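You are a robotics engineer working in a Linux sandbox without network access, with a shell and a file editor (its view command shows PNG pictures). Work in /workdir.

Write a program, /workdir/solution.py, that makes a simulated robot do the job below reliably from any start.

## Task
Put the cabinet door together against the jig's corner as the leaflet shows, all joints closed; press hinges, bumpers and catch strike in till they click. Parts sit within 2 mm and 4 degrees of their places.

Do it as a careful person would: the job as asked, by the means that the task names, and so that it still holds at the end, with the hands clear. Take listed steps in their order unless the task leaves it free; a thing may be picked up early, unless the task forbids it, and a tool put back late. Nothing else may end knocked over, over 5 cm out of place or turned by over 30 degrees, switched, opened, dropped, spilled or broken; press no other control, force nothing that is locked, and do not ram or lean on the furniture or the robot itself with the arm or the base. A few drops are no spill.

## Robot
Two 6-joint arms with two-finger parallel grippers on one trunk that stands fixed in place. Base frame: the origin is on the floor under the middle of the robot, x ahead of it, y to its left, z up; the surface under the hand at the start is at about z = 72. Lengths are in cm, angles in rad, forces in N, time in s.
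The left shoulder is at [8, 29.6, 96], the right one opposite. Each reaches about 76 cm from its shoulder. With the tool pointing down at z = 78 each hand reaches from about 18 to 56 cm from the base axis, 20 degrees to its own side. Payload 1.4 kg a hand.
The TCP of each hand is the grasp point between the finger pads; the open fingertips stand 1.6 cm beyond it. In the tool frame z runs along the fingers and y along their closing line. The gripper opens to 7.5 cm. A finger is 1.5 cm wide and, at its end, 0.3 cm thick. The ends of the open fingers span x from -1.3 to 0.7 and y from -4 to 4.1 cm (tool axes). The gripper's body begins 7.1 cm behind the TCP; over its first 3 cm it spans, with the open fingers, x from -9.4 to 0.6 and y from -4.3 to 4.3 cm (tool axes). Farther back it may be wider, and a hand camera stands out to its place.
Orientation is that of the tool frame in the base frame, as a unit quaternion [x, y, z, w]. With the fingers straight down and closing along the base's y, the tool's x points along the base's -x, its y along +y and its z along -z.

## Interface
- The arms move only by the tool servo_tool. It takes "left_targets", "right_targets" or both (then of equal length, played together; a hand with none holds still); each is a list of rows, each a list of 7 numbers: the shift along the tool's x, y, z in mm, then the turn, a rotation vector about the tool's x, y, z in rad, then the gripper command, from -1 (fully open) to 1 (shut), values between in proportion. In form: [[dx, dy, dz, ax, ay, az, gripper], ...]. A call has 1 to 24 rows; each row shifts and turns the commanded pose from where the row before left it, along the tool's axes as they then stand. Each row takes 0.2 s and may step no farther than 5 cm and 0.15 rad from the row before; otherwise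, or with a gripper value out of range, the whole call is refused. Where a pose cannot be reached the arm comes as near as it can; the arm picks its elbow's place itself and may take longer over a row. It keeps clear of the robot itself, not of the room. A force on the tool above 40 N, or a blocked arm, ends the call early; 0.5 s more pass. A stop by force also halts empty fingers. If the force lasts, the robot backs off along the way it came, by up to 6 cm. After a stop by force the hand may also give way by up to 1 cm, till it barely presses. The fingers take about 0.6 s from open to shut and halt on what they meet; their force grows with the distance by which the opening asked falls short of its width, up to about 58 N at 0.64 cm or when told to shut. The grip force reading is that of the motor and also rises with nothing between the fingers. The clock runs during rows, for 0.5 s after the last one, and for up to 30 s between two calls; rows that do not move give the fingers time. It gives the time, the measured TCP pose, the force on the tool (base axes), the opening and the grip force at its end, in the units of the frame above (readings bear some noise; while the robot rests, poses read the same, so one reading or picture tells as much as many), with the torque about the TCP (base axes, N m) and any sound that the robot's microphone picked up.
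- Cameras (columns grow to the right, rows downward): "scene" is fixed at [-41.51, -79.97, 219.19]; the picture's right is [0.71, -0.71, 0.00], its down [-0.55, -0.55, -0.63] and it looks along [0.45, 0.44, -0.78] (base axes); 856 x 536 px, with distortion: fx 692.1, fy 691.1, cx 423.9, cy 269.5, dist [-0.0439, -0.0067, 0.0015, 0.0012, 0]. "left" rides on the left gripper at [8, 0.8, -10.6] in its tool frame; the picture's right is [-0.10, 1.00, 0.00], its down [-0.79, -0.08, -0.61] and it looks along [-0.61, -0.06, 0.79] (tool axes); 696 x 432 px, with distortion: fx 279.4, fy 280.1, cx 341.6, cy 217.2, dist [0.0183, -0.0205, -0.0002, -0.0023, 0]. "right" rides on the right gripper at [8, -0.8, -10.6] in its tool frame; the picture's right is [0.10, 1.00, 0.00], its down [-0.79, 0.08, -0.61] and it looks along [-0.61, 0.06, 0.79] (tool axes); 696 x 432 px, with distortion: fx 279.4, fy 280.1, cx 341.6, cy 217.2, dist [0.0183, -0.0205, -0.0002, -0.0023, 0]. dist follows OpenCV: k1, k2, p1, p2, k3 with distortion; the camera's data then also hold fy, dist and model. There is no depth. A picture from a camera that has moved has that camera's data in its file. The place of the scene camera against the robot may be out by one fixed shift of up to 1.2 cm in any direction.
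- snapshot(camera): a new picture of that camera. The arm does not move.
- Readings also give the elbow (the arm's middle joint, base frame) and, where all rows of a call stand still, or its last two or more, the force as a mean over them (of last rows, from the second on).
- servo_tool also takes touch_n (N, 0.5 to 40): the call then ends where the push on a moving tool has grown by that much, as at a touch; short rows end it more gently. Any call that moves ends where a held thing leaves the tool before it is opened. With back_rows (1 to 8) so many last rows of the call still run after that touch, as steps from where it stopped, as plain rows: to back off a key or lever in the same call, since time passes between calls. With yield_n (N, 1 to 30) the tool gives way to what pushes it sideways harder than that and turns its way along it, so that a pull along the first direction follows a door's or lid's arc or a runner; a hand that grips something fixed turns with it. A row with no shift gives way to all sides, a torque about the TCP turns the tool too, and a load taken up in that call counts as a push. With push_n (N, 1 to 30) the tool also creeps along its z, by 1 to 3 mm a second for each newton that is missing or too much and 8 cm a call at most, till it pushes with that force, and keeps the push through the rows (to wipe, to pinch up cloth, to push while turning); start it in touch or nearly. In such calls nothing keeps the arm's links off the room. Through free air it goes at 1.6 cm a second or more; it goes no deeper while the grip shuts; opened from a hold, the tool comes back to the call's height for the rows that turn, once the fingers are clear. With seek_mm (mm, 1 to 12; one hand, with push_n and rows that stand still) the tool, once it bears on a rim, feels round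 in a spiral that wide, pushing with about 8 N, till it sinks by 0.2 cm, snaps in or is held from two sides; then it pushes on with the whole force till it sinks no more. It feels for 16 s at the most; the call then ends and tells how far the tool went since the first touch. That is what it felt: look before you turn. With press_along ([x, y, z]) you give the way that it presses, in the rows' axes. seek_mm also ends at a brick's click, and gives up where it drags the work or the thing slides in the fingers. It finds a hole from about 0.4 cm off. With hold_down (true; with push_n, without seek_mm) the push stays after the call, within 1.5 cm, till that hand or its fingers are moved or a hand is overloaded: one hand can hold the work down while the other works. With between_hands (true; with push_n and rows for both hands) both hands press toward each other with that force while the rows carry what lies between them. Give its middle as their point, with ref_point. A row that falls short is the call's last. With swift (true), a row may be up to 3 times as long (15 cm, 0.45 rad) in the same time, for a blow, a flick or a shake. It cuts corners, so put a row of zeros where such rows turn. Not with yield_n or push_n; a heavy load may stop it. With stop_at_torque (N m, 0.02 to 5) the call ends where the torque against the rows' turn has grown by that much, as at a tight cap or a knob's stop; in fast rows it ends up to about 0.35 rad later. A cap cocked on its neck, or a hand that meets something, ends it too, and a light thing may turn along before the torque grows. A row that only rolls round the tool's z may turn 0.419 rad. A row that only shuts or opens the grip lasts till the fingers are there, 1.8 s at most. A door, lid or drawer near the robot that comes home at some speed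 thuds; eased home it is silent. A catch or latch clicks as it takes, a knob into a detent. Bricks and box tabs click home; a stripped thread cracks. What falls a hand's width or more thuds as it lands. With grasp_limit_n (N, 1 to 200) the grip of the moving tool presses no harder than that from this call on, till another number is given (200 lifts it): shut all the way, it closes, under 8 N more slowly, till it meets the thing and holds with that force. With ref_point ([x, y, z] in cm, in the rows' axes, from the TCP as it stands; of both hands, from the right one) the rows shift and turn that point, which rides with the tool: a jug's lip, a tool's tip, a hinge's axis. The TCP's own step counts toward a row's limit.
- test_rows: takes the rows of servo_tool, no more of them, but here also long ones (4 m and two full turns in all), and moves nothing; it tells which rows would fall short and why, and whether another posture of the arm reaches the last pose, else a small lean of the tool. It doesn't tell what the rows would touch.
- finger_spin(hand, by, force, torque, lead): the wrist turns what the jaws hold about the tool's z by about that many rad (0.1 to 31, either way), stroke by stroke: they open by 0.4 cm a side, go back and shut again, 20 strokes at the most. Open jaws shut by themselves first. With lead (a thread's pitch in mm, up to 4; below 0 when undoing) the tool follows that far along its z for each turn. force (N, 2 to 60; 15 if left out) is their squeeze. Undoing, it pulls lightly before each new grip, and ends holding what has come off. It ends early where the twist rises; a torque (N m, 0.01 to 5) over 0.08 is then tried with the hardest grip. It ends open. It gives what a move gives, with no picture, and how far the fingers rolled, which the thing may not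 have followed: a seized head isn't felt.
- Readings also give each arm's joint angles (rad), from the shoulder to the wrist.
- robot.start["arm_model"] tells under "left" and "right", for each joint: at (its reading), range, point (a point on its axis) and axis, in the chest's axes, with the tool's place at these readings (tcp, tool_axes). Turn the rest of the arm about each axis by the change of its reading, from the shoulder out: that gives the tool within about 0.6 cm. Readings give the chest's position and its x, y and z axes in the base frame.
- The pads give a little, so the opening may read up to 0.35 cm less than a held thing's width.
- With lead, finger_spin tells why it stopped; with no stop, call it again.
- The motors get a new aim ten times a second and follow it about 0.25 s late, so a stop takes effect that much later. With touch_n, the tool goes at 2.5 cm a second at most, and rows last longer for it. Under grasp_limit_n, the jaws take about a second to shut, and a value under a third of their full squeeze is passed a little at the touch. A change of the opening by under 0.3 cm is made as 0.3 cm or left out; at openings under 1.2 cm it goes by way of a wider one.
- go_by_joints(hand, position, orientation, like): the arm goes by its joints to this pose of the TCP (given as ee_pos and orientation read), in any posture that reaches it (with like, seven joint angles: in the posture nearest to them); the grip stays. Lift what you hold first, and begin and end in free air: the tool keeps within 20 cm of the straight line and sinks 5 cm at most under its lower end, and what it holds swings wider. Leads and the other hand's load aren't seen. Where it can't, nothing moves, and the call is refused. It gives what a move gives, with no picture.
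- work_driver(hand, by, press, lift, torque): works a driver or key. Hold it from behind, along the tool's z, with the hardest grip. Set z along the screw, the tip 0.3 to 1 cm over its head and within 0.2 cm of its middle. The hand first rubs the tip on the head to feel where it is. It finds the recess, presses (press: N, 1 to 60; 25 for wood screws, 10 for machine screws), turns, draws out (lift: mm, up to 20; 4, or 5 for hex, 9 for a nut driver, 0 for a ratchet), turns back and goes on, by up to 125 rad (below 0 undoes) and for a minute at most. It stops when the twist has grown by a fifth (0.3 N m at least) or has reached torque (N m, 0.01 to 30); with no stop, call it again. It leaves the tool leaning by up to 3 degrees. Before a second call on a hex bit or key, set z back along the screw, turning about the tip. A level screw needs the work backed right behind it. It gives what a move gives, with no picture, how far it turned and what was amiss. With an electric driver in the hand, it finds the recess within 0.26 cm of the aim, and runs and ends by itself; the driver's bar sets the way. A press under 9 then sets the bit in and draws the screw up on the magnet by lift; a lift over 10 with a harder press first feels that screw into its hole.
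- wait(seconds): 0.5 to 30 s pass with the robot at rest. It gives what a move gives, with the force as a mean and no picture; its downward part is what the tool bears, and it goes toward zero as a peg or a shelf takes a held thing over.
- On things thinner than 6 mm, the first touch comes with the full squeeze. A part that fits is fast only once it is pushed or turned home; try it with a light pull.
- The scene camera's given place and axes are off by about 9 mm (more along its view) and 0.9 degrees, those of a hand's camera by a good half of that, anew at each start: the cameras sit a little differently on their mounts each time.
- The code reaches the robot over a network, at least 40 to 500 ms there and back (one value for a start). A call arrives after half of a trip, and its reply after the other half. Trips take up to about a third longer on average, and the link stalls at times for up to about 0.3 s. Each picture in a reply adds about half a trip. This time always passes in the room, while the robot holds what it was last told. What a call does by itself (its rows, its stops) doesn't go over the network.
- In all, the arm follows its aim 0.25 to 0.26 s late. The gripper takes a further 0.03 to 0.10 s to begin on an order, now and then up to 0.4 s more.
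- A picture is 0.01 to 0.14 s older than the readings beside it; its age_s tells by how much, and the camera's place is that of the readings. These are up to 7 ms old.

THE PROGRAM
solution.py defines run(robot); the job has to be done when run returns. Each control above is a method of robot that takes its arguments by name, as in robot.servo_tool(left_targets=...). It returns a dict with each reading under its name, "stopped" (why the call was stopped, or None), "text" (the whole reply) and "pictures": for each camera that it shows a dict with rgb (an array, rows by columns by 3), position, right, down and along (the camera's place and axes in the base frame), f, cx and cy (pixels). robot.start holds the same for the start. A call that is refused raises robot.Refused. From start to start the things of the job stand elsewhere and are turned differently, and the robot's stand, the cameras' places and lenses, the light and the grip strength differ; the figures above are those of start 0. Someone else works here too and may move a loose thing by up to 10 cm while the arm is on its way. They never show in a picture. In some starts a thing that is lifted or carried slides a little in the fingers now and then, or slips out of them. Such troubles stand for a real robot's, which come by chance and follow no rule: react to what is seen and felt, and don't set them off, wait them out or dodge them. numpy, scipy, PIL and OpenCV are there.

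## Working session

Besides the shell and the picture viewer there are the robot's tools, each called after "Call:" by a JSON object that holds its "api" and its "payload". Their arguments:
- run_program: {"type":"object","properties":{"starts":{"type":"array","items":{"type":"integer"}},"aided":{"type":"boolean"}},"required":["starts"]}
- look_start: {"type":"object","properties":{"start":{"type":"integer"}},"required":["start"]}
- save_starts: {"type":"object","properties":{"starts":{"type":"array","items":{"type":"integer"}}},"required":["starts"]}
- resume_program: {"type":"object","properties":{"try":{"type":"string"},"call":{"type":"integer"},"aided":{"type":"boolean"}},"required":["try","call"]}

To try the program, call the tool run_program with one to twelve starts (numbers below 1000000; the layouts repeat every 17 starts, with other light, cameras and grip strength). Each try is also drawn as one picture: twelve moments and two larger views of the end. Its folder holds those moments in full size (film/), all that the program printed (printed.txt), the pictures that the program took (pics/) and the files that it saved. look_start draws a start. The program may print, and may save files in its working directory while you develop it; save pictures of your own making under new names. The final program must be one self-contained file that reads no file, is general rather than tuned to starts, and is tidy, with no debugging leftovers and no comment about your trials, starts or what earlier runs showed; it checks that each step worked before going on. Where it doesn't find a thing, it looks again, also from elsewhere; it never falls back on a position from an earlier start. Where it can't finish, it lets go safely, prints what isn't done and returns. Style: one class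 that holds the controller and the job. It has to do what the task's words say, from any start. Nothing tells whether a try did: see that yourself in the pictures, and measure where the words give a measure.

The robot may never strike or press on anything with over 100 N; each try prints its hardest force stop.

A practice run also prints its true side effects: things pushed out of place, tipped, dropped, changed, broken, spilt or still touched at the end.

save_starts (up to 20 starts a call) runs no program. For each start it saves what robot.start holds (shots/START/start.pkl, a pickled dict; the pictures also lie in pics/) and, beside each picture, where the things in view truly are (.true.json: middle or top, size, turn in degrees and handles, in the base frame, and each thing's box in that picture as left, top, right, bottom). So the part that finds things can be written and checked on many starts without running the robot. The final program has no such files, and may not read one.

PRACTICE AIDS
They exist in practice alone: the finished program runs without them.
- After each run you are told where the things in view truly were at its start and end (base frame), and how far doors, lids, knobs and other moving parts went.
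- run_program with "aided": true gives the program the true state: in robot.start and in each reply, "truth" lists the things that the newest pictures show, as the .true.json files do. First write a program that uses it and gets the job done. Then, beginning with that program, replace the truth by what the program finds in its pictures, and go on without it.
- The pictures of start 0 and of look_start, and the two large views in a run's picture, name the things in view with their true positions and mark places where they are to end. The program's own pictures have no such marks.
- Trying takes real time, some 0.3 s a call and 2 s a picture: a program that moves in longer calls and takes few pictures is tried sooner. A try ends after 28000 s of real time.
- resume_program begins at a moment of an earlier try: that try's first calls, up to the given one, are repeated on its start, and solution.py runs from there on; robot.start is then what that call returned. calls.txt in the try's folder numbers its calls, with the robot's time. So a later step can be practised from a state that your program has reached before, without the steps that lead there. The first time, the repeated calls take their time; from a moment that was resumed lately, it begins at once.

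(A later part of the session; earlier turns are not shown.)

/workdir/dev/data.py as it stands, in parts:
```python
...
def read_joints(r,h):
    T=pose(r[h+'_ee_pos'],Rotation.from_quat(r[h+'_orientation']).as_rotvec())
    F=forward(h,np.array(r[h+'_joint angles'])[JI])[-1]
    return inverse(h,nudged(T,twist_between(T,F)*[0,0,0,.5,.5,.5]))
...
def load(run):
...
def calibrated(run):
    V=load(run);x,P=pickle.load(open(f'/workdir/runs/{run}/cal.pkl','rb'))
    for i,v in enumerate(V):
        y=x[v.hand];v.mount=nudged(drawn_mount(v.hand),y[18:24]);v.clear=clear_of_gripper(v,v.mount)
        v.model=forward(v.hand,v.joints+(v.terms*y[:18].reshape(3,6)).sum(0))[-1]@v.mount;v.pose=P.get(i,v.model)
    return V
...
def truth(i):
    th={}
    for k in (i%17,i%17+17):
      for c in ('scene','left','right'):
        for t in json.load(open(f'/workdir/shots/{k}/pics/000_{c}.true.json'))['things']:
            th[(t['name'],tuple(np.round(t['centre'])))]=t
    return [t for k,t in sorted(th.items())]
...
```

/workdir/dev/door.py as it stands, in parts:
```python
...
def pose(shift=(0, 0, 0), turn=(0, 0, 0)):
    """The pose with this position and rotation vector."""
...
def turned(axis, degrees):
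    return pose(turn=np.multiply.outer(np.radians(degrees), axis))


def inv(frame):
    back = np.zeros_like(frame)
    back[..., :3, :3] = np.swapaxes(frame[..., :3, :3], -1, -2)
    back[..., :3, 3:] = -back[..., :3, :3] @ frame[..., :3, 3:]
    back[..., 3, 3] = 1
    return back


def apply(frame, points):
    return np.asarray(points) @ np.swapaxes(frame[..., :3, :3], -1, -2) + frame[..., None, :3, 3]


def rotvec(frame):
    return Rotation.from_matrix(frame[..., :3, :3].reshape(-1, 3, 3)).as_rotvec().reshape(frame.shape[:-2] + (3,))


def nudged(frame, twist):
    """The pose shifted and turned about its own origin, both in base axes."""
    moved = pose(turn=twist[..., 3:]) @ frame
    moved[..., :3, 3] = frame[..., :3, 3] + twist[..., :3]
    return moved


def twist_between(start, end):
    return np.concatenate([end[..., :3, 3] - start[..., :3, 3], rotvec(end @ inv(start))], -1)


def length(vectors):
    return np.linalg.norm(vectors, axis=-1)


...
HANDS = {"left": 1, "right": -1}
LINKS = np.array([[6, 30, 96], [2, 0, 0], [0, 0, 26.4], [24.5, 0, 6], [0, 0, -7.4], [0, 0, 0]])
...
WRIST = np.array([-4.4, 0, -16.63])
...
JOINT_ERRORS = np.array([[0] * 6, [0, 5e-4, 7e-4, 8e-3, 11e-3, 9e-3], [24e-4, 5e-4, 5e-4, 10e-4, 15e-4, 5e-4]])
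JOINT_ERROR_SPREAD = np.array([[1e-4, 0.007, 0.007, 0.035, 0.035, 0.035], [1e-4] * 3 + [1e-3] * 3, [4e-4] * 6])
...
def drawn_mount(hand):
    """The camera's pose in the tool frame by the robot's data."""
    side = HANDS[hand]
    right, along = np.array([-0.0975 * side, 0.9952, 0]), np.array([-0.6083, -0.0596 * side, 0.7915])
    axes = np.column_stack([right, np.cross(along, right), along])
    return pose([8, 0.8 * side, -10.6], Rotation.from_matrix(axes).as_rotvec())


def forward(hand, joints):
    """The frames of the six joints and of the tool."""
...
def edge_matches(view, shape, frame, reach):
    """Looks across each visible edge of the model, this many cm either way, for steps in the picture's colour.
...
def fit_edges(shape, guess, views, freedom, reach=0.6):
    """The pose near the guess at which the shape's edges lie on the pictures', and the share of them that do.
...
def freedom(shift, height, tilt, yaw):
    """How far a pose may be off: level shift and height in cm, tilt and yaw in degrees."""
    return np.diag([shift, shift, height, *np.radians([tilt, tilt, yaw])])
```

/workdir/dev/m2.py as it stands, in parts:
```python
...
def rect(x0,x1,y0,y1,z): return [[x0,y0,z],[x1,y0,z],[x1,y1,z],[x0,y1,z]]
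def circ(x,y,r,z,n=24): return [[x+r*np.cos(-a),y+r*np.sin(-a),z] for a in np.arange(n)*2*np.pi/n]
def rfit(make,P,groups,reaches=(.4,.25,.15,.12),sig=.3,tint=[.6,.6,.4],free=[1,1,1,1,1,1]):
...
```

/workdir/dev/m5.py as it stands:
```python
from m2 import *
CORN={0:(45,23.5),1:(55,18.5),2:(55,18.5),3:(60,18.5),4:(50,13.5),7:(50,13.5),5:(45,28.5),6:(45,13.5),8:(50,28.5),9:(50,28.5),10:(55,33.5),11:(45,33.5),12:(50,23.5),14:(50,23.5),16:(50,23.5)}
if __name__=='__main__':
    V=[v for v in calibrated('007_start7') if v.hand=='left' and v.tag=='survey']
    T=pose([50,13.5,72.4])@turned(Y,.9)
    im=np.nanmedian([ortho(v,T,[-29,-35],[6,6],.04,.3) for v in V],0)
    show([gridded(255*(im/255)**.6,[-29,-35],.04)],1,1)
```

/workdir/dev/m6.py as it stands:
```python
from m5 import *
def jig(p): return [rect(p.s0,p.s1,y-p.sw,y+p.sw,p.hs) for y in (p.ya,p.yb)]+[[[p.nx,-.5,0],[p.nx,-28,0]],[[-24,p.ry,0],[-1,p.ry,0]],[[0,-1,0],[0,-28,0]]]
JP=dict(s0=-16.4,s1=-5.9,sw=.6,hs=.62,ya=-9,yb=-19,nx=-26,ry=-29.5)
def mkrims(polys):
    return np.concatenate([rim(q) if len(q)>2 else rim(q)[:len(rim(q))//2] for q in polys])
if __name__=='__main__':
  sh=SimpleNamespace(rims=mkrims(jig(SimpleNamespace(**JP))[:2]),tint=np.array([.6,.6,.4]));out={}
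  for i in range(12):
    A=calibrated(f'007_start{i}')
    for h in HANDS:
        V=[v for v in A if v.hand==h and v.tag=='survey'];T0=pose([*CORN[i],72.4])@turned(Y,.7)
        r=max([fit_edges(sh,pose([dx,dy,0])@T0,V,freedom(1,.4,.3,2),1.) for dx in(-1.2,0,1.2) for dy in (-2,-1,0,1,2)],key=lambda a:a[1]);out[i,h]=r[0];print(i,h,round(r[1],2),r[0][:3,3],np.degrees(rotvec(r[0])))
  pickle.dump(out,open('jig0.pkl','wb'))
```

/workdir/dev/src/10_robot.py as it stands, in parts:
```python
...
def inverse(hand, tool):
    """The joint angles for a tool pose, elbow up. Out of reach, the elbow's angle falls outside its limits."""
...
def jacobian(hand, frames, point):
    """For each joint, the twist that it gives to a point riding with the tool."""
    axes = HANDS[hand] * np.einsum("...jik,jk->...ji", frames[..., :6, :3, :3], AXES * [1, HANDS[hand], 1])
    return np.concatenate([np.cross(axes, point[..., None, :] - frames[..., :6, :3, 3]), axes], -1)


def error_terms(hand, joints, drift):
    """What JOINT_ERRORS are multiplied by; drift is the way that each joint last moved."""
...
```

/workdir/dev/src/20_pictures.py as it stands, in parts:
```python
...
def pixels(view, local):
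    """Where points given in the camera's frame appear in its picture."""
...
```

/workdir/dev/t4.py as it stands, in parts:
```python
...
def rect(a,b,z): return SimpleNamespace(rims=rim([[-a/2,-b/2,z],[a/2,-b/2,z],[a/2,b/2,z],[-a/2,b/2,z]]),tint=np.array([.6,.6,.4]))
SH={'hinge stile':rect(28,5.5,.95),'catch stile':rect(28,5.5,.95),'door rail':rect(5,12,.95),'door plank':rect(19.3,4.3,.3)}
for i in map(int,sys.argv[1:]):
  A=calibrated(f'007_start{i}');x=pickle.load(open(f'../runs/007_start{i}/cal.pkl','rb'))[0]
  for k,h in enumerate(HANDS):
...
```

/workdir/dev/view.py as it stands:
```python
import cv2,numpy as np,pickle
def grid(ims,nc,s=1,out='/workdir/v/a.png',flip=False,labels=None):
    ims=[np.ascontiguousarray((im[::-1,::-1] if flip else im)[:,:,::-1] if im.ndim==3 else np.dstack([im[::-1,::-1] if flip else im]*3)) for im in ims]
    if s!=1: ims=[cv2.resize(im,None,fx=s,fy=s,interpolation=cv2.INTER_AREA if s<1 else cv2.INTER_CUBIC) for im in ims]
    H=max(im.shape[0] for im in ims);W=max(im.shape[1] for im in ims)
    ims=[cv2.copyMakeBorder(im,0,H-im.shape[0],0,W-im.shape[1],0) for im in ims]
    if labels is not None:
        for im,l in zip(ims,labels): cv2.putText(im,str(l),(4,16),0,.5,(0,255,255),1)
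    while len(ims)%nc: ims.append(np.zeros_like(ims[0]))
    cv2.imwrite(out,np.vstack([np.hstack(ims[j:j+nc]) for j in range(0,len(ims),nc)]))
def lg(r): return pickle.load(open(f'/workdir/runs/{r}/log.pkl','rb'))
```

View /workdir/v/a.png

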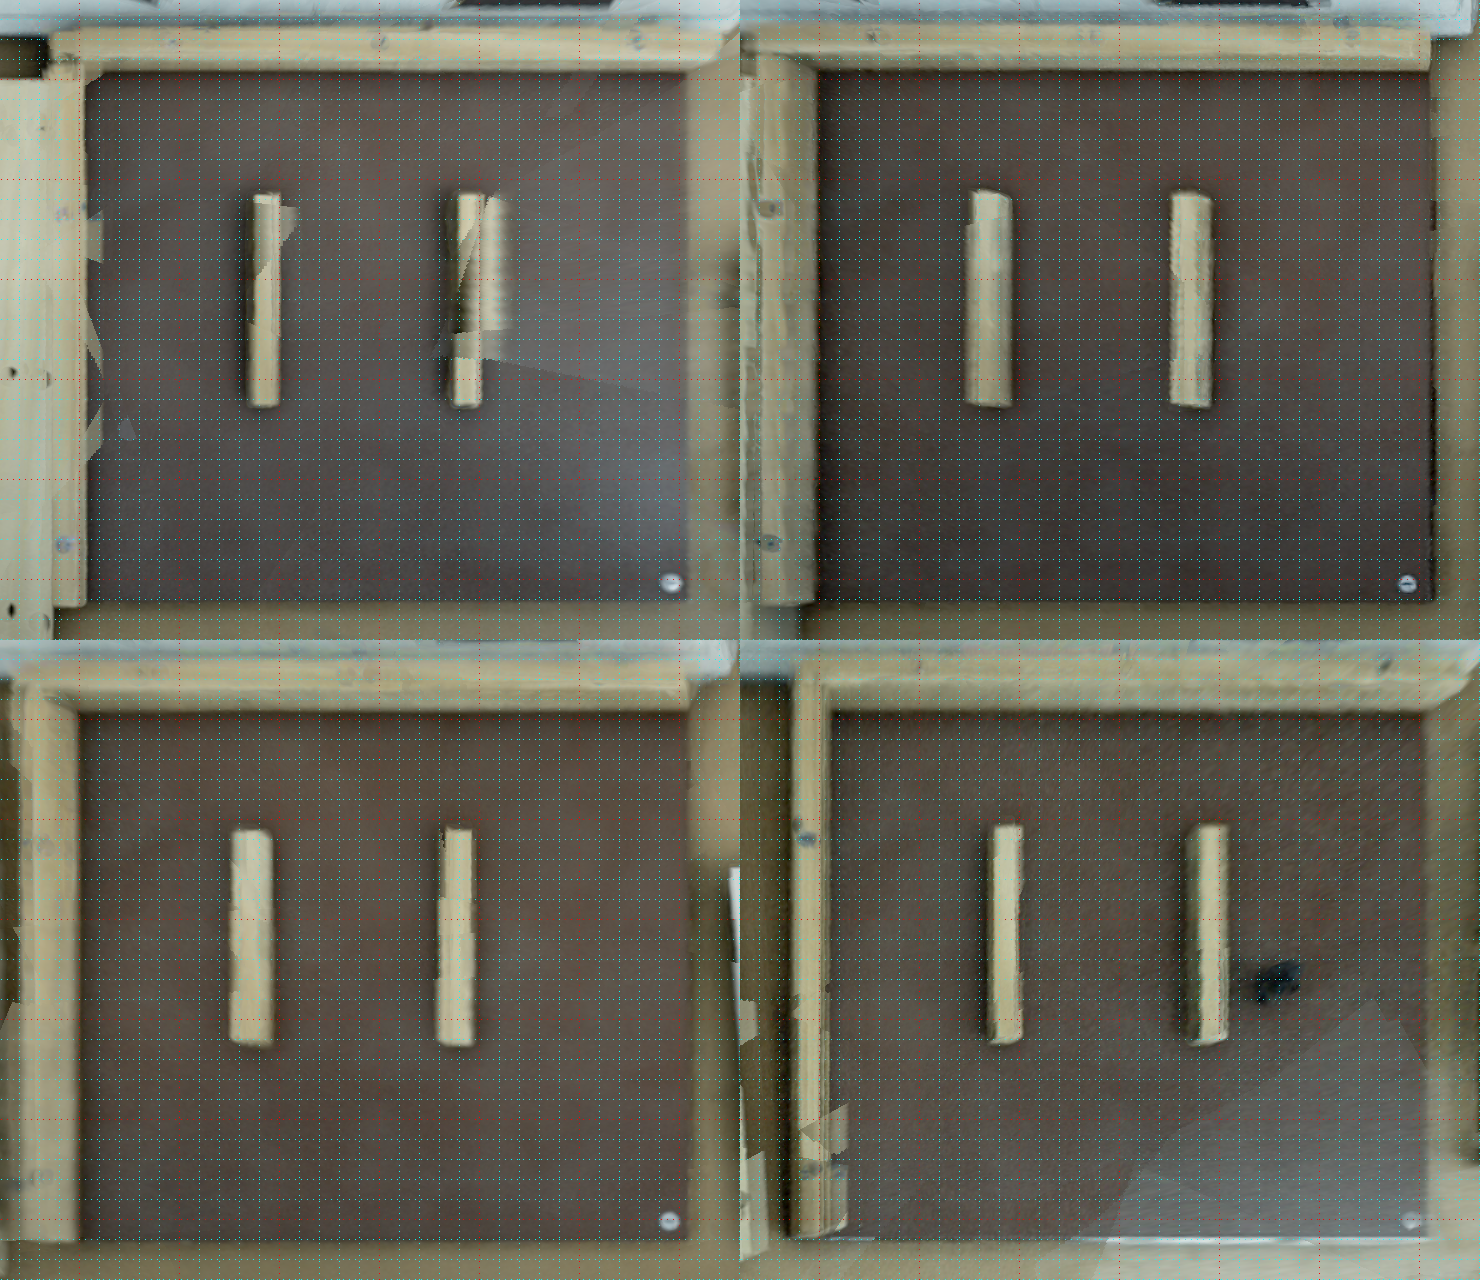

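```bash
cd /workdir/dev; python -c "
from m6 import *
J=pickle.load(open('jig0.pkl','rb'))
JP=dict(s0=-16.8,s1=-6.35,sw=.6,hs=.62,ya=-9,yb=-19,nx=-26.5,ry=-30.6)
for i in (0,1,4,7,9,11):
  A=calibrated(f'007_start{i}')
  for h in HANDS:
    mk=lambda p:[rect(p.s0,p.s1,y-p.sw,y+p.sw,p.hs) for y in (p.ya,p.yb)]+[[[p.nx,-28,0],[p.nx,-.5,0]],[[-1,p.ry,0],[-24,p.ry,0]],[[0,-1,0],[0,-28,0]]]+([[[-25,0,0],[-1,0,0]]] if h=='right' else [])
    V=[v for v in A if v.hand==h and v.tag=='survey']
    sh,(T,)=rfit(mk,JP,[(J[i,h]@pose([.45,0,0]),V)],(.5,.3,.2,.12));print('    ',i,h,T[:3,3],np.degrees(rotvec(T)))
" 2>/dev/null
```

```text
med 0.15 {'s0': -16.812, 's1': -6.387, 'sw': 0.617, 'hs': 0.594, 'ya': -9.031, 'yb': -19.05, 'nx': -26.588, 'ry': -30.47}
     0 left [45.806 23.566 72.267] [ 0.058  0.851 -0.338]
med 0.23 {'s0': -17.031, 's1': -6.635, 'sw': 0.583, 'hs': 0.833, 'ya': -9.339, 'yb': -19.208, 'nx': -26.89, 'ry': -30.843}
     0 right [46.239 24.861 72.265] [0.962 1.04  0.761]
med 0.17 {'s0': -16.88, 's1': -6.375, 'sw': 0.621, 'hs': 0.6, 'ya': -8.973, 'yb': -19.058, 'nx': -26.642, 'ry': -30.576}
     1 left [57.149 19.827 71.622] [0.53  0.812 0.693]
med 0.25 {'s0': -17.145, 's1': -6.71, 'sw': 0.614, 'hs': 0.876, 'ya': -9.366, 'yb': -19.323, 'nx': -26.925, 'ry': -30.922}
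     1 right [55.916 20.216 71.887] [0.5   0.74  0.242]
med 0.18 {'s0': -16.718, 's1': -6.287, 'sw': 0.603, 'hs': 0.407, 'ya': -8.998, 'yb': -19.063, 'nx': -26.399, 'ry': -30.23}
     4 left [51.86  14.058 71.985] [0.186 1.203 0.116]
med 0.27 {'s0': -16.953, 's1': -6.568, 'sw': 0.596, 'hs': 0.709, 'ya': -9.167, 'yb': -19.114, 'nx': -26.744, 'ry': -30.748}
     4 right [52.012 13.531 72.222] [ 0.511  0.617 -0.579]
med 0.13 {'s0': -16.776, 's1': -6.349, 'sw': 0.594, 'hs': 0.441, 'ya': -9.006, 'yb': -19.07, 'nx': -26.523, 'ry': -30.328}
     7 left [51.288 13.963 72.198] [0.22  1.023 0.017]
med 0.28 {'s0': -16.961, 's1': -6.526, 'sw': 0.631, 'hs': 0.739, 'ya': -9.163, 'yb': -19.069, 'nx': -26.738, 'ry': -30.695}
     7 right [52.063 14.531 71.826] [0.476 1.086 0.379]
med 0.17 {'s0': -16.815, 's1': -6.379, 'sw': 0.616, 'hs': 0.588, 'ya': -9.037, 'yb': -19.045, 'nx': -26.571, 'ry': -30.458}
     9 left [49.766 29.036 72.48 ] [0.075 0.775 0.113]
med 0.24 {'s0': -17.215, 's1': -6.826, 'sw': 0.599, 'hs': 0.955, 'ya': -9.447, 'yb': -19.32, 'nx': -26.994, 'ry': -30.831}
     9 right [51.019 29.382 72.589] [0.997 0.783 0.394]
med 0.17 {'s0': -16.775, 's1': -6.405, 'sw': 0.605, 'hs': 0.63, 'ya': -9.04, 'yb': -19.042, 'nx': -26.597, 'ry': -30.433}
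     11 left [47.415 33.322 72.126] [-0.073  0.247 -0.632]
med 0.2 {'s0': -16.881, 's1': -6.389, 'sw': 0.626, 'hs': 0.506, 'ya': -9.063, 'yb': -19.072, 'nx': -26.571, 'ry': -30.735}
     11 right [46.95  33.718 72.194] [ 0.183  1.179 -0.411]
```

```bash
cd /workdir/dev; cat > m7.py <<'E'
from m6 import *
TINT=np.array([.6,.6,.4])
def S(polys): return SimpleNamespace(rims=mkrims(polys),tint=TINT)
JIG=S([rect(-16.72,-6.3,y-.6,y+.6,.62) for y in (-9,-19)]+[[[-26.5,-28,0],[-26.5,-.5,0]],[[-1,-30.5,0],[-24,-30.5,0]],[[0.07,-1,0],[0.07,-28,0]]])
SH={'hinge stile':S([rect(-14,14,-2.77,2.77,.95)]+[circ(s*8,.5,1.75,.95) for s in(-1,1)]),'catch stile':S([rect(-14,14,-2.76,2.76,.95)]+[circ(s*11.5,-1,.41,.95,10) for s in(-1,0,1)]),'door rail':S([rect(-2.52,2.52,-6,6,.95)]),'door plank':S([rect(-9.68,9.68,-2.18,2.18,.3)])}
def equations(view,frame,m,blur,span):
    points,spots,normals,found,strength=m
    w=apply(frame,points);local=apply(inv(view.pose),w);across=((pixels(view,local)-spots)*normals).sum(1)
    scale=view.lens[0,0]/length(local);gaps=found-across[:,None]
    likely = strength * np.exp(-0.5 * (gaps / np.maximum(blur * span * scale, 0.8)[:, None]) ** 2)
    weight = likely.sum(1) / (likely.sum(1) + 0.1) / (1 + (0.06 * scale) ** 2)
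    error = (likely * gaps).sum(1) / (likely.sum(1) + 1e-9)
    g=np.column_stack([normals,-(normals*local[:,:2]).sum(1)/local[:,2]])@view.pose[:3,:3].T*(view.lens[0,0]/local[:,2:])
    rows=np.column_stack([g,np.cross(w-frame[:3,3],g)])
    return rows.T*weight@rows,rows.T@(weight*error),weight@error**2
def skew(v): return np.cross(np.eye(3),v)
def carry(a,b):
    M=np.eye(6);M[:3,3:]=-skew(b-a);return M   # twist about a -> about b
if __name__=='__main__':
  J=pickle.load(open('jig0.pkl','rb'));out={}
  for i in range(12):
    A=calibrated(f'007_start{i}');XX=pickle.load(open(f'../runs/007_start{i}/cal.pkl','rb'))[0]
    for h in HANDS:
        V=[v for v in A if v.hand==h and v.tag=='survey'];Tj,q=fit_edges(JIG,J[i,h]@pose([.38,0,0]),V,freedom(1,.4,1,2),.4)
        B=pose([*CORN[i],72.6])@inv(Tj)
        for v in V: v.pose=B@v.pose
        things=[(JIG,pose([*CORN[i],72.6]),np.zeros((0,6)))]
        for t in truth(i):
            if t['name'] in SH and t['tilt']==0 and (t['name']=='door plank')==(h=='right'):
                c=list(t['centre']);c[2]=73.2 if t['name']=='door plank' else 72.95
                if abs(c[2]-t['centre'][2])>.11: continue
                T,q=fit_edges(SH[t['name']],pose(c)@turned(Z,t['yaw']),V,freedom(1,.3,.5,2),.8)
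                if q>.55: things.append((SH[t['name']],T,None,pose([T[0,3],T[1,3],c[2]])@turned(Z,np.degrees(np.arctan2(T[1,0],T[0,0]))),t))
        # free every view against the things, then keep each view's normal equations
        base=[v.pose.copy() for v in V];n=len(V);frames=[t[1] for t in things]
        for span,blurs in((.4,(.5,.3)),(.2,(.2,.1)),(.15,(.1,.1))):
            M={(a,b):edge_matches(v,t[0],frames[b],span) for a,v in enumerate(V) for b,t in enumerate(things)}
            for blur in blurs:
                N=np.zeros((6*(n+len(things)),)*2);D=np.zeros(len(N));c0=0
                for (a,b),m in M.items():
                    if len(m[0])<4: continue
                    nn,dd,cc=equations(V[a],frames[b],m,blur,span);L=np.zeros((6,len(N)));L[:,6*a:6*a+6]=-carry(V[a].pose[:3,3],frames[b][:3,3]);L[:,6*(n+b):6*(n+b)+6]=np.eye(6)
                    N+=L.T@nn@L;D+=L.T@dd;c0+=cc
                keep=(N.copy(),D.copy(),[v.pose.copy() for v in V],[f.copy() for f in frames])
                pr=np.r_[np.tile(np.repeat([.1,.003],3),n),[1e-4]*6,np.tile([1,1,.3,.01,.01,.03],len(things)-1)]**-2
                cur=np.concatenate([twist_between(b,v.pose) for b,v in zip(base,V)]+[twist_between(t[1],f) for t,f in zip(things,frames)])
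                st=np.linalg.solve(N+np.diag(pr),D-pr*cur).reshape(-1,6)
                for v,s in zip(V,st): v.pose=nudged(v.pose,s)
                frames=[nudged(f,s) for f,s in zip(frames,st[n:])]
        out[i,h]=dict(views=[SimpleNamespace(hand=h,terms=v.terms,joints=v.joints) for v in V],eq=keep,B=B,x=XX[h],rest=[things[0][1]]+[t[3] for t in things[1:]],truth=[t[4] for t in things[1:]])
        print(i,h,len(things),np.round([f[2,3]-r[2,3] for f,r in zip(frames,out[i,h]['rest'])],2))
  pickle.dump(out,open('eq.pkl','wb'))
E
time python m7.py
```

```text
0 left 4 [-0.   -0.11 -0.13 -0.14]
0 right 4 [0.   0.24 0.24 0.27]
1 left 5 [ 0.    0.02  0.   -0.19 -0.07]
1 right 3 [0.   0.4  0.34]
2 left 4 [-0.   -0.09 -0.13 -0.1 ]
2 right 4 [0.   0.18 0.14 0.2 ]
3 left 3 [-0.   -0.16 -0.25]
3 right 3 [0.   0.4  0.29]
4 left 4 [ 0.   -0.04 -0.09 -0.08]
4 right 3 [0.   0.12 0.04]
5 left 4 [-0.   -0.04 -0.16 -0.12]
5 right 3 [0.   0.13 0.12]
6 left 4 [-0.    0.01 -0.07 -0.01]
6 right 4 [0.   0.23 0.26 0.13]
7 left 5 [ 0.   -0.09 -0.07 -0.27 -0.11]
7 right 4 [0.   0.38 0.2  0.27]
8 left 4 [0.   0.04 0.04 0.  ]
8 right 3 [0.   0.24 0.19]
9 left 5 [ 0.   -0.06 -0.11 -0.36 -0.12]
9 right 4 [0.   0.13 0.11 0.1 ]
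10 left 3 [-0.   -0.08 -0.1 ]
10 right 4 [0.   0.42 0.31 0.34]
11 left 5 [ 0.   -0.05 -0.05 -0.25 -0.11]
11 right 3 [ 0.   -0.    0.03]
real	0m39.646s
user	0m38.697s
sys	0m0.335s
```

```bash
cd /workdir/dev; cat > m8.py <<'E'
from m7 import *
import door
E=pickle.load(open('eq.pkl','rb'))
GN=[f'L{i}{a}' for i in range(1,6) for a in 'xyz']+['Wx','Wy','Wz']+[f'm{a}' for a in ('x','y','z','rx','ry','rz')]+[f'off{i}' for i in range(6)]+[f'cmp{i}' for i in range(6)]+[f'bl{i}' for i in range(6)]+[f'b{a}' for a in ('x','y','z','rx','ry','rz')]+['pz']
L0=door.LINKS.copy();W0=door.WRIST.copy()
def model(e,x,b,g):
    h=e['views'][0].hand;s=HANDS[h];mir=np.array([1,s,1,-s*-1 if 0 else s,1,s])
    door.LINKS[:]=L0;door.LINKS[1:]+=g[:15].reshape(5,3);door.WRIST[:]=W0+g[15:18]
    q=np.array([v.joints for v in e['views']]);t=np.array([v.terms for v in e['views']])
    T=forward(h,q+(t*(x[:18]+g[24:42]).reshape(3,6)).sum(1))[:,-1]@nudged(drawn_mount(h),x[18:24]+g[18:24]*mir)
    c=pose([6,30*s,96]);door.LINKS[:]=L0;door.WRIST[:]=W0
    return nudged(c,b+g[42:48]*mir)@inv(c)@T
def prep(e):
    N,D,P,F=e['eq'];P=np.array(P);n=len(P);h=e['views'][0].hand;c=pose([6,30*HANDS[h],96]);x0=e['x'][:24].copy();b0=twist_between(c,e['B']@c);g0=np.zeros(len(GN))
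    f=lambda z:twist_between(P,model(e,z[:24],z[24:30],z[30:])).ravel()
    z0=np.r_[x0,b0,g0];r0=f(z0);Jm=optimize.approx_fprime(z0,f,1e-5)
    rt=np.concatenate([twist_between(a,b) for a,b in zip(F,e['rest'])])
    return dict(N=N,D=D,r0=r0,J=Jm,z0=z0,rt=rt,n=n,k=len(F),h=h)
def reduce(p,vs=(.03,.0008),bs=(.7,.01),ms=(.015,.0007),js=JOINT_ERROR_SPREAD,w=1.):
    n,k=p['n'],p['k'];G=len(GN);nl=30+6*n+6*k
    L=np.zeros((6*(n+k),nl+G));L[:6*n,:30]=p['J'][:,:30];L[:,30:nl]=np.eye(6*(n+k));L[:6*n,nl:]=p['J'][:,30:]
    if p['h']=='right': L[6*n+8::6,-1]=1
    prior=np.r_[JOINT_ERRORS.ravel(),p['z0'][18:24],np.zeros(6)]
    r=np.r_[p['r0']+p['J'][:,:30]@(prior-p['z0'][:30]),p['rt']]
    sp=np.r_[js.ravel(),np.repeat(ms,3),bs[0],bs[0],bs[0],bs[1],bs[1],.01,np.tile(np.repeat(vs,3),n),[1e-5]*6,np.tile([1,1,.01,.0005,.0005,.03],k-1)]
    H=w*L.T@p['N']@L;d=w*L.T@(p['D']-p['N']@r);c=w*(r@p['N']@r-2*p['D']@r+p['D']@np.linalg.solve(p['N']+1e-3*np.eye(len(r)),p['D']))
    A=H[:nl,:nl]+np.diag(sp**-2.);Ai=np.linalg.inv(A);Bm=H[:nl,nl:]
    return dict(H=H[nl:,nl:]-Bm.T@Ai@Bm,d=d[nl:]-Bm.T@Ai@d[:nl],c=c-d[:nl]@Ai@d[:nl],ld=np.linalg.slogdet(A)[1]+2*np.log(sp).sum(),sol=lambda g:Ai@(d[:nl]-Bm@g))
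def solve(R,names):
    I=[GN.index(a) for a in names];H=sum(r['H'] for r in R)[np.ix_(I,I)]+1e-2*np.eye(len(I));d=sum(r['d'] for r in R)[I];g=np.zeros(len(GN));g[I]=np.linalg.solve(H,d) if I else []
    return sum(r['c'] for r in R)-d@g[I],g,np.sqrt(np.diag(np.linalg.inv(H))) if I else []
PP=[prep(e) for e in E.values()]
if __name__=='__main__':
    R=[reduce(p) for p in PP];chosen=[];c0=solve(R,[])[0];print('base',c0,sum(r['ld'] for r in R))
    for step in range(8):
        sc=sorted((solve(R,chosen+[a])[0],a) for a in GN if a not in chosen);print([(a,int(c)) for c,a in sc[:6]]);chosen.append(sc[0][1]);c,g,s=solve(R,chosen);print('   ',[(a,round(g[GN.index(a)],4),round(u,4)) for a,u in zip(chosen,s)])
E
time python m8.py | sed 's/np.float64//g'
```

```text
base 5240.781367383297 4994.447974489246
[('pz', 4784), ('L2z', 4988), ('L1x', 5034), ('L3x', 5061), ('L3z', 5128), ('bx', 5147)]
    [('pz', (0.1348), (0.0063))]
[('L2z', 4518), ('L1x', 4577), ('L3x', 4602), ('L3z', 4667), ('bx', 4691), ('Wx', 4700)]
    [('pz', (0.1367), (0.0063)), ('L2z', (-0.3773), (0.0232))]
[('Wx', 4400), ('mx', 4400), ('bx', 4430), ('mry', 4438), ('L3z', 4468), ('mrz', 4472)]
    [('pz', (0.1392), (0.0063)), ('L2z', (-0.4035), (0.0233)), ('Wx', (0.0632), (0.0058))]
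[('bx', 4308), ('cmp2', 4353), ('Wz', 4354), ('L5z', 4354), ('mz', 4354), ('L3z', 4356)]
    [('pz', (0.1391), (0.0063)), ('L2z', (-0.401), (0.0233)), ('Wx', (0.0641), (0.0058)), ('bx', (-1.3711), (0.1434))]
[('cmp2', 4263), ('Wz', 4263), ('L5z', 4263), ('mz', 4263), ('L3z', 4268), ('my', 4273)]
    [('pz', (0.1394), (0.0063)), ('L2z', (-0.3727), (0.0237)), ('Wx', (0.0697), (0.0059)), ('bx', (-1.3604), (0.1434)), ('cmp2', (0.0012), (0.0002))]
[('Wz', 4226), ('L5z', 4226), ('mz', 4226), ('my', 4229), ('Wy', 4229), ('mrz', 4229)]
    [('pz', (0.1401), (0.0063)), ('L2z', (-0.4088), (0.0244)), ('Wx', (0.0778), (0.006)), ('bx', (-1.3577), (0.1434)), ('cmp2', (0.0011), (0.0002)), ('Wz', (0.0611), (0.0101))]
[('my', 4192), ('Wy', 4192), ('mrz', 4193), ('bry', 4198), ('L3z', 4199), ('L1x', 4204)]
    [('pz', (0.1413), (0.0063)), ('L2z', (-0.4125), (0.0244)), ('Wx', (0.0776), (0.006)), ('bx', (-1.3577), (0.1434)), ('cmp2', (0.0011), (0.0002)), ('Wz', (0.0609), (0.0101)), ('my', (0.0409), (0.0071))]
[('L3z', 4166), ('bry', 4166), ('L1x', 4171), ('bl2', 4175), ('off2', 4175), ('L3y', 4175)]
    [('pz', (0.1413), (0.0063)), ('L2z', (-0.3974), (0.0246)), ('Wx', (0.0753), (0.006)), ('bx', (-1.3363), (0.1435)), ('cmp2', (0.0005), (0.0002)), ('Wz', (0.0746), (0.0104)), ('my', (0.041), (0.0071)), ('L3z', (-0.1943), (0.0375))]
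real	0m5.765s
user	0m5.548s
sys	0m0.150s
```

```bash
cd /workdir/dev; python - <<'E'
s=open('m8.py').read()
s=s.replace("+['pz']","+[f'g{i}{j}' for i in range(6) for j in range(6)]+['pz']")
s=s.replace(".reshape(3,6)).sum(1))[:,-1]",".reshape(3,6)).sum(1)+(q-[.1,.6,1.3,1.,1.57,0])@g[48:84].reshape(6,6).T)[:,-1]")
open('m8.py','w').write(s)
E
python m8.py | sed 's/np.float64//g' | cut -c1-330; python -c "
from m8 import *
d=[]
for (i,h),e in E.items():
    for t,f in zip(e['truth'],e['eq'][3][1:]): d.append(np.r_[f[:2,3]-t['centre'][:2],h=='left'])
d=np.array(d)
for k in (0,1): print(np.median(d[d[:,2]==k],0),d[d[:,2]==k].std(0))
"
```

```text
base 5240.781367383297 4994.447974489246
[('pz', 4784), ('L2z', 4988), ('L1x', 5034), ('L3x', 5061), ('g21', 5117), ('L3z', 5128)]
    [('pz', (0.1348), (0.0063))]
[('L2z', 4518), ('L1x', 4577), ('L3x', 4602), ('g21', 4652), ('L3z', 4667), ('g31', 4672)]
    [('pz', (0.1367), (0.0063)), ('L2z', (-0.3773), (0.0232))]
[('Wx', 4400), ('mx', 4400), ('bx', 4430), ('g35', 4436), ('mry', 4438), ('g03', 4440)]
    [('pz', (0.1392), (0.0063)), ('L2z', (-0.4035), (0.0233)), ('Wx', (0.0632), (0.0058))]
[('bx', 4308), ('g03', 4321), ('g35', 4332), ('g25', 4340), ('cmp2', 4353), ('Wz', 4354)]
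    [('pz', (0.1391), (0.0063)), ('L2z', (-0.401), (0.0233)), ('Wx', (0.0641), (0.0058)), ('bx', (-1.3711), (0.1434))]
[('g03', 4228), ('g35', 4241), ('g25', 4249), ('cmp2', 4263), ('Wz', 4263), ('L5z', 4263)]
    [('pz', (0.1413), (0.0063)), ('L2z', (-0.4244), (0.0234)), ('Wx', (0.0643), (0.0058)), ('bx', (-1.3863), (0.1434)), ('g03', (-0.0022), (0.0002))]
[('g35', 4143), ('g25', 4150), ('Wz', 4186), ('L5z', 4186), ('mz', 4186), ('L4y', 4192)]
    [('pz', (0.1442), (0.0063)), ('L2z', (-0.412), (0.0235)), ('Wx', (0.06), (0.0058)), ('bx', (-1.3825), (0.1434)), ('g03', (-0.0024), (0.0002)), ('g35', (0.0013), (0.0001))]
[('cmp2', 4100), ('Wz', 4101), ('L5z', 4101), ('mz', 4101), ('L3z', 4104), ('L1x', 4108)]
    [('pz', (0.1445), (0.0063)), ('L2z', (-0.3823), (0.0239)), ('Wx', (0.0652), (0.0059)), ('bx', (-1.3708), (0.1434)), ('g03', (-0.0023), (0.0002)), ('g35', (0.0014), (0.0001)), ('cmp2', (0.0012), (0.0002))]
[('Wz', 4066), ('L5z', 4066), ('mz', 4066), ('g04', 4068), ('g05', 4070), ('bry', 4072)]
    [('pz', (0.1451), (0.0063)), ('L2z', (-0.4167), (0.0246)), ('Wx', (0.073), (0.006)), ('bx', (-1.368), (0.1434)), ('g03', (-0.0022), (0.0002)), ('g35', (0.0014), (0.0001)), ('cmp2', (0.0011), (0.0002)), ('Wz', (0.0589), (0.0101))]
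[ 0.087 -0.327  0.   ] [0.217 0.133 0.   ]
[-0.067 -0.497  1.   ] [0.252 0.118 0.   ]
```

```bash
cd /workdir/dev; cat > m9.py <<'E'
from m8 import *
def randomize(R,sig):
    I=[GN.index(a) for a in sig];s=np.array(list(sig.values()));out=[]
    for r in R:
        A=r['H'][np.ix_(I,I)]+np.diag(s**-2.);Ai=np.linalg.inv(A);Bm=r['H'][I]
        out.append(dict(H=r['H']-Bm.T@Ai@Bm,d=r['d']-Bm.T@Ai@r['d'][I],c=r['c']-r['d'][I]@Ai@r['d'][I],ld=r['ld']+np.linalg.slogdet(A)[1]+2*np.log(s).sum()))
    return out
def tot(R,ch): return solve(R,ch)[0]+sum(r['ld'] for r in R)
if __name__=='__main__':
    R=[reduce(p) for p in PP];ch=['pz','by','L2z','Wx','bx'];sig={'pz':.05};print(tot(randomize(R,sig),ch))
    for step in range(8):
        sc=[]
        for a in GN:
            if a in sig: continue
            base=.1 if a[0] in 'LW' or a in('mx','my','mz','bx','by','bz') else .0005 if a[:3]=='cmp' else .003
            sc.append(min((tot(randomize(R,{**sig,a:base*k}),ch),a,base*k) for k in (.4,1,2.5)))
        sc.sort();print([(a,s,int(c)) for c,a,s in sc[:6]]);sig[sc[0][1]]=sc[0][2]
    R=randomize(R,sig);ch=['pz','by']
    for step in range(8):
        sc=sorted((solve(R,ch+[a])[0],a) for a in GN if a not in ch);print([(a,int(c)) for c,a in sc[:6]]);ch.append(sc[0][1]);c,g,s=solve(R,ch)
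    print('   ',[(a,round(g[GN.index(a)],4),round(u,4)) for a,u in zip(ch,s)])
E
time python m9.py | sed 's/np.float64//g' | cut -c1-400
```

```text
9127.54630024747
[('L3x', 0.25, 8994), ('L2z', 0.25, 9001), ('L1x', 0.25, 9002), ('L3z', 0.25, 9060), ('Wx', 0.04000000000000001, 9073), ('mx', 0.04000000000000001, 9073)]
[('g34', 0.003, 8914), ('mx', 0.1, 8934), ('Wx', 0.1, 8934), ('L2z', 0.25, 8942), ('g24', 0.003, 8945), ('g35', 0.0012000000000000001, 8952)]
[('mx', 0.1, 8857), ('Wx', 0.1, 8857), ('g05', 0.0012000000000000001, 8873), ('g03', 0.003, 8876), ('Wz', 0.1, 8884), ('L5z', 0.1, 8884)]
[('L2z', 0.25, 8810), ('Wz', 0.1, 8823), ('L5z', 0.1, 8823), ('mz', 0.1, 8823), ('g03', 0.003, 8830), ('g53', 0.003, 8833)]
[('Wz', 0.1, 8765), ('L5z', 0.1, 8765), ('mz', 0.1, 8765), ('g53', 0.003, 8781), ('g03', 0.0012000000000000001, 8784), ('L4z', 0.1, 8794)]
[('g03', 0.0012000000000000001, 8744), ('g53', 0.003, 8745), ('g30', 0.003, 8748), ('g14', 0.0012000000000000001, 8754), ('L3z', 0.25, 8755), ('bl2', 0.0075, 8756)]
[('g30', 0.003, 8722), ('g35', 0.0012000000000000001, 8732), ('g14', 0.0012000000000000001, 8734), ('g53', 0.003, 8734), ('g50', 0.0012000000000000001, 8735), ('g40', 0.003, 8735)]
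[('L3z', 0.25, 8706), ('bl2', 0.0075, 8709), ('off2', 0.0075, 8709), ('g14', 0.0012000000000000001, 8712), ('g35', 0.0012000000000000001, 8713), ('g40', 0.003, 8713)]
[('bx', 3414), ('g35', 3461), ('g25', 3473), ('g03', 3474), ('bry', 3477), ('g14', 3483)]
[('g35', 3376), ('g25', 3388), ('g03', 3388), ('bry', 3390), ('g14', 3397), ('L2z', 3398)]
[('g03', 3345), ('bry', 3352), ('mrx', 3354), ('L2z', 3359), ('Wz', 3362), ('L5z', 3362)]
[('bry', 3321), ('g43', 3326), ('g41', 3327), ('L2z', 3328), ('L5y', 3329), ('mrx', 3329)]
[('g41', 3299), ('g43', 3300), ('L5y', 3304), ('L2z', 3304), ('mrx', 3305), ('g01', 3305)]
[('L5y', 3271), ('g14', 3276), ('g24', 3282), ('L2z', 3283), ('g50', 3286), ('Wz', 3286)]
[('L2z', 3257), ('mrx', 3258), ('Wz', 3258), ('L5z', 3258), ('mz', 3258), ('Wx', 3259)]
[('g50', 3243), ('Wz', 3244), ('L5z', 3244), ('mz', 3244), ('Wx', 3245), ('mx', 3245)]
    [('pz', (0.1567), (0.0159)), ('by', (-0.2072), (0.1434)), ('bx', (-1.3539), (0.1436)), ('g35', (0.0009), (0.0002)), ('g03', (-0.003), (0.0004)), ('bry', (-0.0116), (0.0021)), ('g41', (-0.0047), (0.0008)), ('L5y', (-0.0523), (0.0106)), ('L2z', (-0.2421), (0.0598)), ('g50', (-0.0012), (0.0003))]
real	0m17.972s
user	0m16.575s
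sys	0m1.346s
```

```bash
cd /workdir/dev; python - <<'E'
from m8 import *
g=np.zeros(len(GN));g[GN.index('bx')]=-1.35;g[GN.index('bry')]=-.013;g[-1]=.15;g[GN.index('by')]=-.2
for (key,e),p in zip(E.items(),PP):
    r=reduce(p);s=r['sol'](g);prior=np.r_[JOINT_ERRORS.ravel(),p['z0'][18:24],np.zeros(6)];z=prior+s[:30]
    A=model(e,z[:24],z[24:],g);Bm=model(e,p['z0'][:24],p['z0'][24:30],0*g);tip=pose([0,0,25])
    d=twist_between(A@tip,Bm@tip);vw=s[30:30+66].reshape(-1,6)
    print(key,'diff cm',np.abs(d[:,:3]).max(0).round(2),'deg',np.degrees(np.abs(d[:,3:]).max(0)).round(2),'view rms',vw[:,:3].std().round(3),np.degrees(vw[:,3:].std()).round(3),'base',z[24:27].round(2),np.degrees(z[27:30]).round(2))
E
```

```text
(0, 'left') diff cm [0.13 0.03 0.25] deg [0.25 0.27 0.12] view rms 0.018 0.026 base [ 0.18 -0.09 -0.19] [ 0.07 -0.14  0.37]
(0, 'right') diff cm [0.18 0.27 0.17] deg [0.17 0.55 0.11] view rms 0.026 0.025 base [-0.34 -0.37 -0.04] [-0.53  0.06 -0.76]
(1, 'left') diff cm [0.18 0.17 0.13] deg [0.16 0.49 0.17] view rms 0.022 0.034 base [-0.98 -0.65 -0.18] [-0.25 -0.38 -0.5 ]
(1, 'right') diff cm [0.13 0.4  0.42] deg [0.35 0.68 0.14] view rms 0.037 0.043 base [ 0.69 -0.97 -0.06] [-0.44 -0.   -0.21]
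(2, 'left') diff cm [0.19 0.09 0.23] deg [0.27 0.39 0.19] view rms 0.021 0.027 base [-0.38 -0.41 -0.16] [-0.03  0.04 -0.52]
(2, 'right') diff cm [0.18 0.35 0.19] deg [0.14 0.43 0.09] view rms 0.03 0.031 base [ 1.09 -0.32 -0.51] [-0.23  0.74  0.69]
(3, 'left') diff cm [0.23 0.11 0.34] deg [0.45 0.35 0.23] view rms 0.019 0.037 base [ 0.13 -0.48 -0.39] [ 0.05  0.26 -0.01]
(3, 'right') diff cm [0.09 0.29 0.38] deg [0.22 0.6  0.16] view rms 0.034 0.034 base [ 1.89 -0.29 -0.26] [-0.46  0.13  0.08]
(4, 'left') diff cm [0.12 0.02 0.14] deg [0.1  0.24 0.06] view rms 0.014 0.02 base [-1.05 -0.29 -0.11] [-0.05 -0.44 -0.04]
(4, 'right') diff cm [0.08 0.11 0.06] deg [0.14 0.11 0.06] view rms 0.019 0.023 base [-0.03 -0.41  0.05] [-0.15  0.53  0.55]
(5, 'left') diff cm [0.51 0.13 0.52] deg [0.38 0.88 0.41] view rms 0.018 0.024 base [-0.64  0.21 -0.09] [ 0.13  0.45 -0.05]
(5, 'right') diff cm [0.13 0.23 0.11] deg [0.18 0.34 0.1 ] view rms 0.026 0.031 base [-1.04 -0.46 -0.06] [-0.24  0.03 -0.02]
(6, 'left') diff cm [0.16 0.13 0.18] deg [0.18 0.28 0.06] view rms 0.022 0.034 base [-0.74 -0.32 -0.01] [-0.18  0.31 -0.08]
(6, 'right') diff cm [0.09 0.12 0.12] deg [0.13 0.37 0.04] view rms 0.027 0.03 base [ 0.95 -0.19 -0.1 ] [-0.33 -0.01 -0.44]
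(7, 'left') diff cm [0.14 0.03 0.19] deg [0.23 0.29 0.09] view rms 0.017 0.025 base [-0.31 -0.31 -0.28] [-0.02 -0.27  0.02]
(7, 'right') diff cm [0.11 0.25 0.32] deg [0.29 0.43 0.13] view rms 0.035 0.037 base [-0.94 -0.7  -0.32] [ 0.01 -0.24 -0.28]
(8, 'left') diff cm [0.09 0.1  0.08] deg [0.08 0.35 0.1 ] view rms 0.021 0.024 base [-0.47 -0.75 -0.24] [-0.23 -0.02 -0.54]
(8, 'right') diff cm [0.16 0.27 0.11] deg [0.05 0.3  0.06] view rms 0.031 0.033 base [ 1.56 -0.64 -0.46] [0.19 0.08 0.46]
(9, 'left') diff cm [0.11 0.07 0.23] deg [0.27 0.4  0.15] view rms 0.021 0.032 base [ 1.34 -0.29 -0.58] [ 0.11 -0.08 -0.03]
(9, 'right') diff cm [0.16 0.23 0.18] deg [0.34 0.4  0.12] view rms 0.035 0.042 base [ 0.54 -0.21  0.01] [-0.6   0.53 -0.23]
(10, 'left') diff cm [0.16 0.05 0.2 ] deg [0.21 0.39 0.17] view rms 0.029 0.034 base [ 0.2  -0.1  -0.31] [-0.12  0.12 -0.3 ]
(10, 'right') diff cm [0.66 0.71 0.59] deg [0.22 1.72 0.54] view rms 0.051 0.06 base [-0.71  0.24 -0.25] [-0.46  0.64 -0.04]
(11, 'left') diff cm [0.17 0.07 0.2 ] deg [0.2  0.48 0.06] view rms 0.014 0.023 base [-1.24 -0.09 -0.04] [0.09 0.04 0.6 ]
(11, 'right') diff cm [0.09 0.08 0.2 ] deg [0.3  0.21 0.06] view rms 0.026 0.031 base [-0.45 -0.36  0.17] [-0.36 -0.15  0.4 ]
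```

```bash
cd /workdir/dev; python - <<'E'
from data import *
rows=[]
for i in range(12):
    st,log=pickle.load(open(f'../runs/007_start{i}/calls.pkl','rb'));cm=pickle.load(open(f'../runs/007_start{i}/cmds.pkl','rb'))
    for h in HANDS:
        prev=None;out=[]
        for k,c in cm:
            r=log[k][2]
            if log[k][0]!='wait': continue
            q=read_joints(r,h);qc=inverse(h,c[h]);F=forward(h,q);Jm=jacobian(h,F,F[-1,:3,3]);f=np.array(r.get(h+'_mean force',r[h+'_ft_force']))
            tau=Jm[:,:3]@f/100+Jm[:,3:]@r[h+'_moment']
            if prev is not None: out.append(np.r_[qc-q,tau,q-prev,error_terms(h,q,np.zeros(6))[1]])
            prev=q
        o=np.array(out);rows.append(o)
        K=[-(o[:,6+j]@o[:,j])/(o[:,j]@o[:,j]) for j in range(6)]
        fit=[np.linalg.lstsq(np.c_[np.sign(o[:,12+j]),o[:,18+j]][abs(o[:,12+j])>.02],o[:,j][abs(o[:,12+j])>.02],rcond=None)[0] for j in range(6)]
        print(i,h[0],'K',np.round(K,1),'band',np.round([1e3*f[0] for f in fit],1),'droop',np.round([1e3*f[1] for f in fit[1:5]],2))
print((rows[0][:,:6]*1e3).round(1));print(rows[0][:,6:12].round(2));print(rows[0][:,12:18].round(2))
E
```

```text
0 l K [  7.  -12.   31.4   6.8   2.4   0.9] band [2.6 6.6 2.8 5.2 3.2 5.3] droop [ 0.26 -0.13 -0.   -6.29]
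0 r K [ 10.4 -10.7   3.9   3.5  -0.1   0.4] band [3.3 1.9 1.  0.6 5.  4.8] droop [ -0.29   0.98  -3.3  -10.06]
1 l K [18.3 -2.8 43.4 27.7 -4.3  1.9] band [3.4 5.4 1.8 2.  3.8 3.2] droop [ 0.51 -0.15 -4.24 -4.68]
1 r K [  4.1 -10.9  76.3 -12.9   3.   -3.9] band [1.7 3.8 0.7 2.6 4.7 3.9] droop [-0.14  0.64 -0.97  1.98]
2 l K [ 23.6 -14.9  41.9   7.9  -6.9  -1.1] band [2.5 6.5 2.8 1.1 2.  4.9] droop [  0.22   0.22  -3.4  -21.14]
2 r K [  7.5 -10.   68.6 -31.2   1.8   5.6] band [3.  4.1 2.8 1.9 5.3 3.2] droop [-0.18  0.32 -5.08 -9.22]
3 l K [ -8.2 -25.7  15.4  22.3   2.4   1.8] band [3.3 4.5 1.  3.9 3.2 4.3] droop [  0.16  -0.05  -5.52 -11.95]
3 r K [ 7.9 -3.6 47.9 -3.8 -0.2 -0.5] band [2.9 6.1 2.9 5.1 4.8 5.2] droop [ -0.08  -0.04   9.6  -10.74]
4 l K [ 0.3 -5.7 74.8 11.7  0.9 -3.3] band [2.  4.9 3.2 2.9 5.1 3.9] droop [ 0.34 -0.24 -1.44 -3.75]
4 r K [13.3 -3.  40.   4.9 -1.4  0.8] band [4.  6.5 4.9 0.7 4.7 4.7] droop [-0.08  0.27 -2.21 -7.13]
5 l K [18.8 -0.3 -9.1 18.6 -2.7  1.8] band [ 3.8  2.4 -1.6  3.4  3.9  4.6] droop [  0.24  -0.07  -1.64 -12.34]
5 r K [-3.3 -9.2 34.1  6.8  0.2 -1.1] band [2.7 5.1 2.2 4.1 2.7 5.3] droop [ -0.27   0.8   -4.05 -22.21]
6 l K [21.5 -3.2 19.   9.1 -2.5  1.5] band [2.  7.5 1.7 6.6 3.5 4.3] droop [ 0.65 -0.55  2.83 -6.03]
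6 r K [ 11.  -11.1  10.7  -7.8  -4.1   1.9] band [4.3 2.3 0.8 0.5 3.8 5.3] droop [-0.3   1.   -1.08 -7.53]
7 l K [ 2.3 -3.8 22.9  3.9  2.2  0.6] band [2.4 4.3 1.9 1.4 4.8 4.3] droop [-0.01  0.67 -6.51 -1.39]
7 r K [ -1.8 -11.8  49.  -31.5   1.9   0.1] band [3.7 7.3 6.4 2.3 4.5 3.3] droop [  0.25  -0.28  -6.1  -10.3 ]
8 l K [19.9 -6.3 22.5 26.3 -3.   0.9] band [3.1 4.5 0.6 3.8 3.4 2.8] droop [-0.01 -0.05 -0.08 -0.86]
8 r K [ 4.8 -7.6 71.8 19.4 -2.1 -1.1] band [3.5 4.9 2.8 4.5 4.9 3. ] droop [-0.07 -0.18  0.03  5.29]
9 l K [ 19.1 -18.6  37.3  27.3   0.4   1. ] band [2.7 5.3 2.2 4.4 3.9 3.8] droop [  0.04   0.25   1.63 -11.05]
9 r K [ 12.6 -21.2  30.2  16.3  -5.7   0.2] band [ 4.2  3.4  1.  -0.1  3.9  3.6] droop [ 0.1   0.36 -9.36 -5.3 ]
10 l K [ 6.2 -3.5 19.9 -1.   1.7 -1. ] band [4.  7.3 5.4 5.5 3.5 3.8] droop [  0.44  -0.79  -0.74 -12.46]
10 r K [ 0.8 -8.5 15.7 -1.2  2.   1.5] band [1.3 4.  3.6 2.2 4.2 4.1] droop [ -0.06   1.19  -8.19 -13.77]
11 l K [ 26.6 -11.7  60.7  -4.4  -2.4  -1.3] band [2.4 7.  5.4 2.1 4.  5.1] droop [ 0.32 -0.11 -3.55 -4.82]
11 r K [  8.7 -12.   66.2   6.3   2.8  -2.9] band [2.  4.2 2.5 2.  4.3 4.6] droop [ -0.05  -0.08  -6.81 -11.22]
[[  5.6  -1.5   4.6  -1.1  -4.1   1.7]
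 [  3.8  -8.2   3.1   3.4   5.1  -5.2]
 [  2.8   0.8  -9.   14.7   6.1  11.5]
 [ -0.8   5.1  -3.3  -5.3   1.    6.3]
 [  1.4  -1.6   0.5  -4.7   7.4   3.4]
 [ -2.   12.8 -12.3   4.4  -0.1  -5.4]
 [  2.7   2.4   3.3   8.8   6.3  -5.7]
 [ -2.   -1.6   2.   -1.6  -2.8   5.3]
 [ -3.3 -10.    9.8  -4.6  -0.7   8.5]
 [ -1.9  -7.4   5.6  -6.7  -3.7  -2.8]]
[[-0.05 -0.08  0.04  0.08  0.04  0.02]
 [-0.11 -0.09 -0.48 -0.41  0.04 -0.04]
 [ 0.1  -0.04 -0.39 -0.29  0.04 -0.05]
 [ 0.09  0.25  0.61  0.43 -0.01 -0.03]
 [ 0.12 -0.16 -0.55 -0.34 -0.05  0.02]
 [ 0.16  0.11  0.46  0.35 -0.   -0.  ]
 [-0.04 -0.19 -0.23 -0.11 -0.01  0.01]
 [ 0.09  0.03  0.07 -0.03 -0.03  0.  ]
 [ 0.01 -0.19 -0.48 -0.28 -0.05  0.02]
 [-0.17  0.01 -0.35 -0.23  0.11 -0.01]]
[[ 0.11 -0.   -0.05 -0.45 -0.25 -0.11]
 [ 0.16 -0.05  0.09  0.29  0.03 -0.75]
 [ 0.43 -0.12  0.11  0.36  0.63  1.1 ]
 [-0.02  0.07 -0.22 -0.41 -0.45  0.16]
 [ 0.36 -0.1   0.36 -0.3   0.52  0.98]
 [-0.12  0.21 -0.4   0.12 -0.87 -0.99]
 [ 0.4   0.01  0.03  0.47  0.4  -0.46]
 [-0.45 -0.09  0.2   0.12 -0.15  0.64]
 [-0.4  -0.13  0.06 -0.25  0.02  0.74]
 [-0.31 -0.1   0.31 -0.66 -0.6  -1.65]]
```

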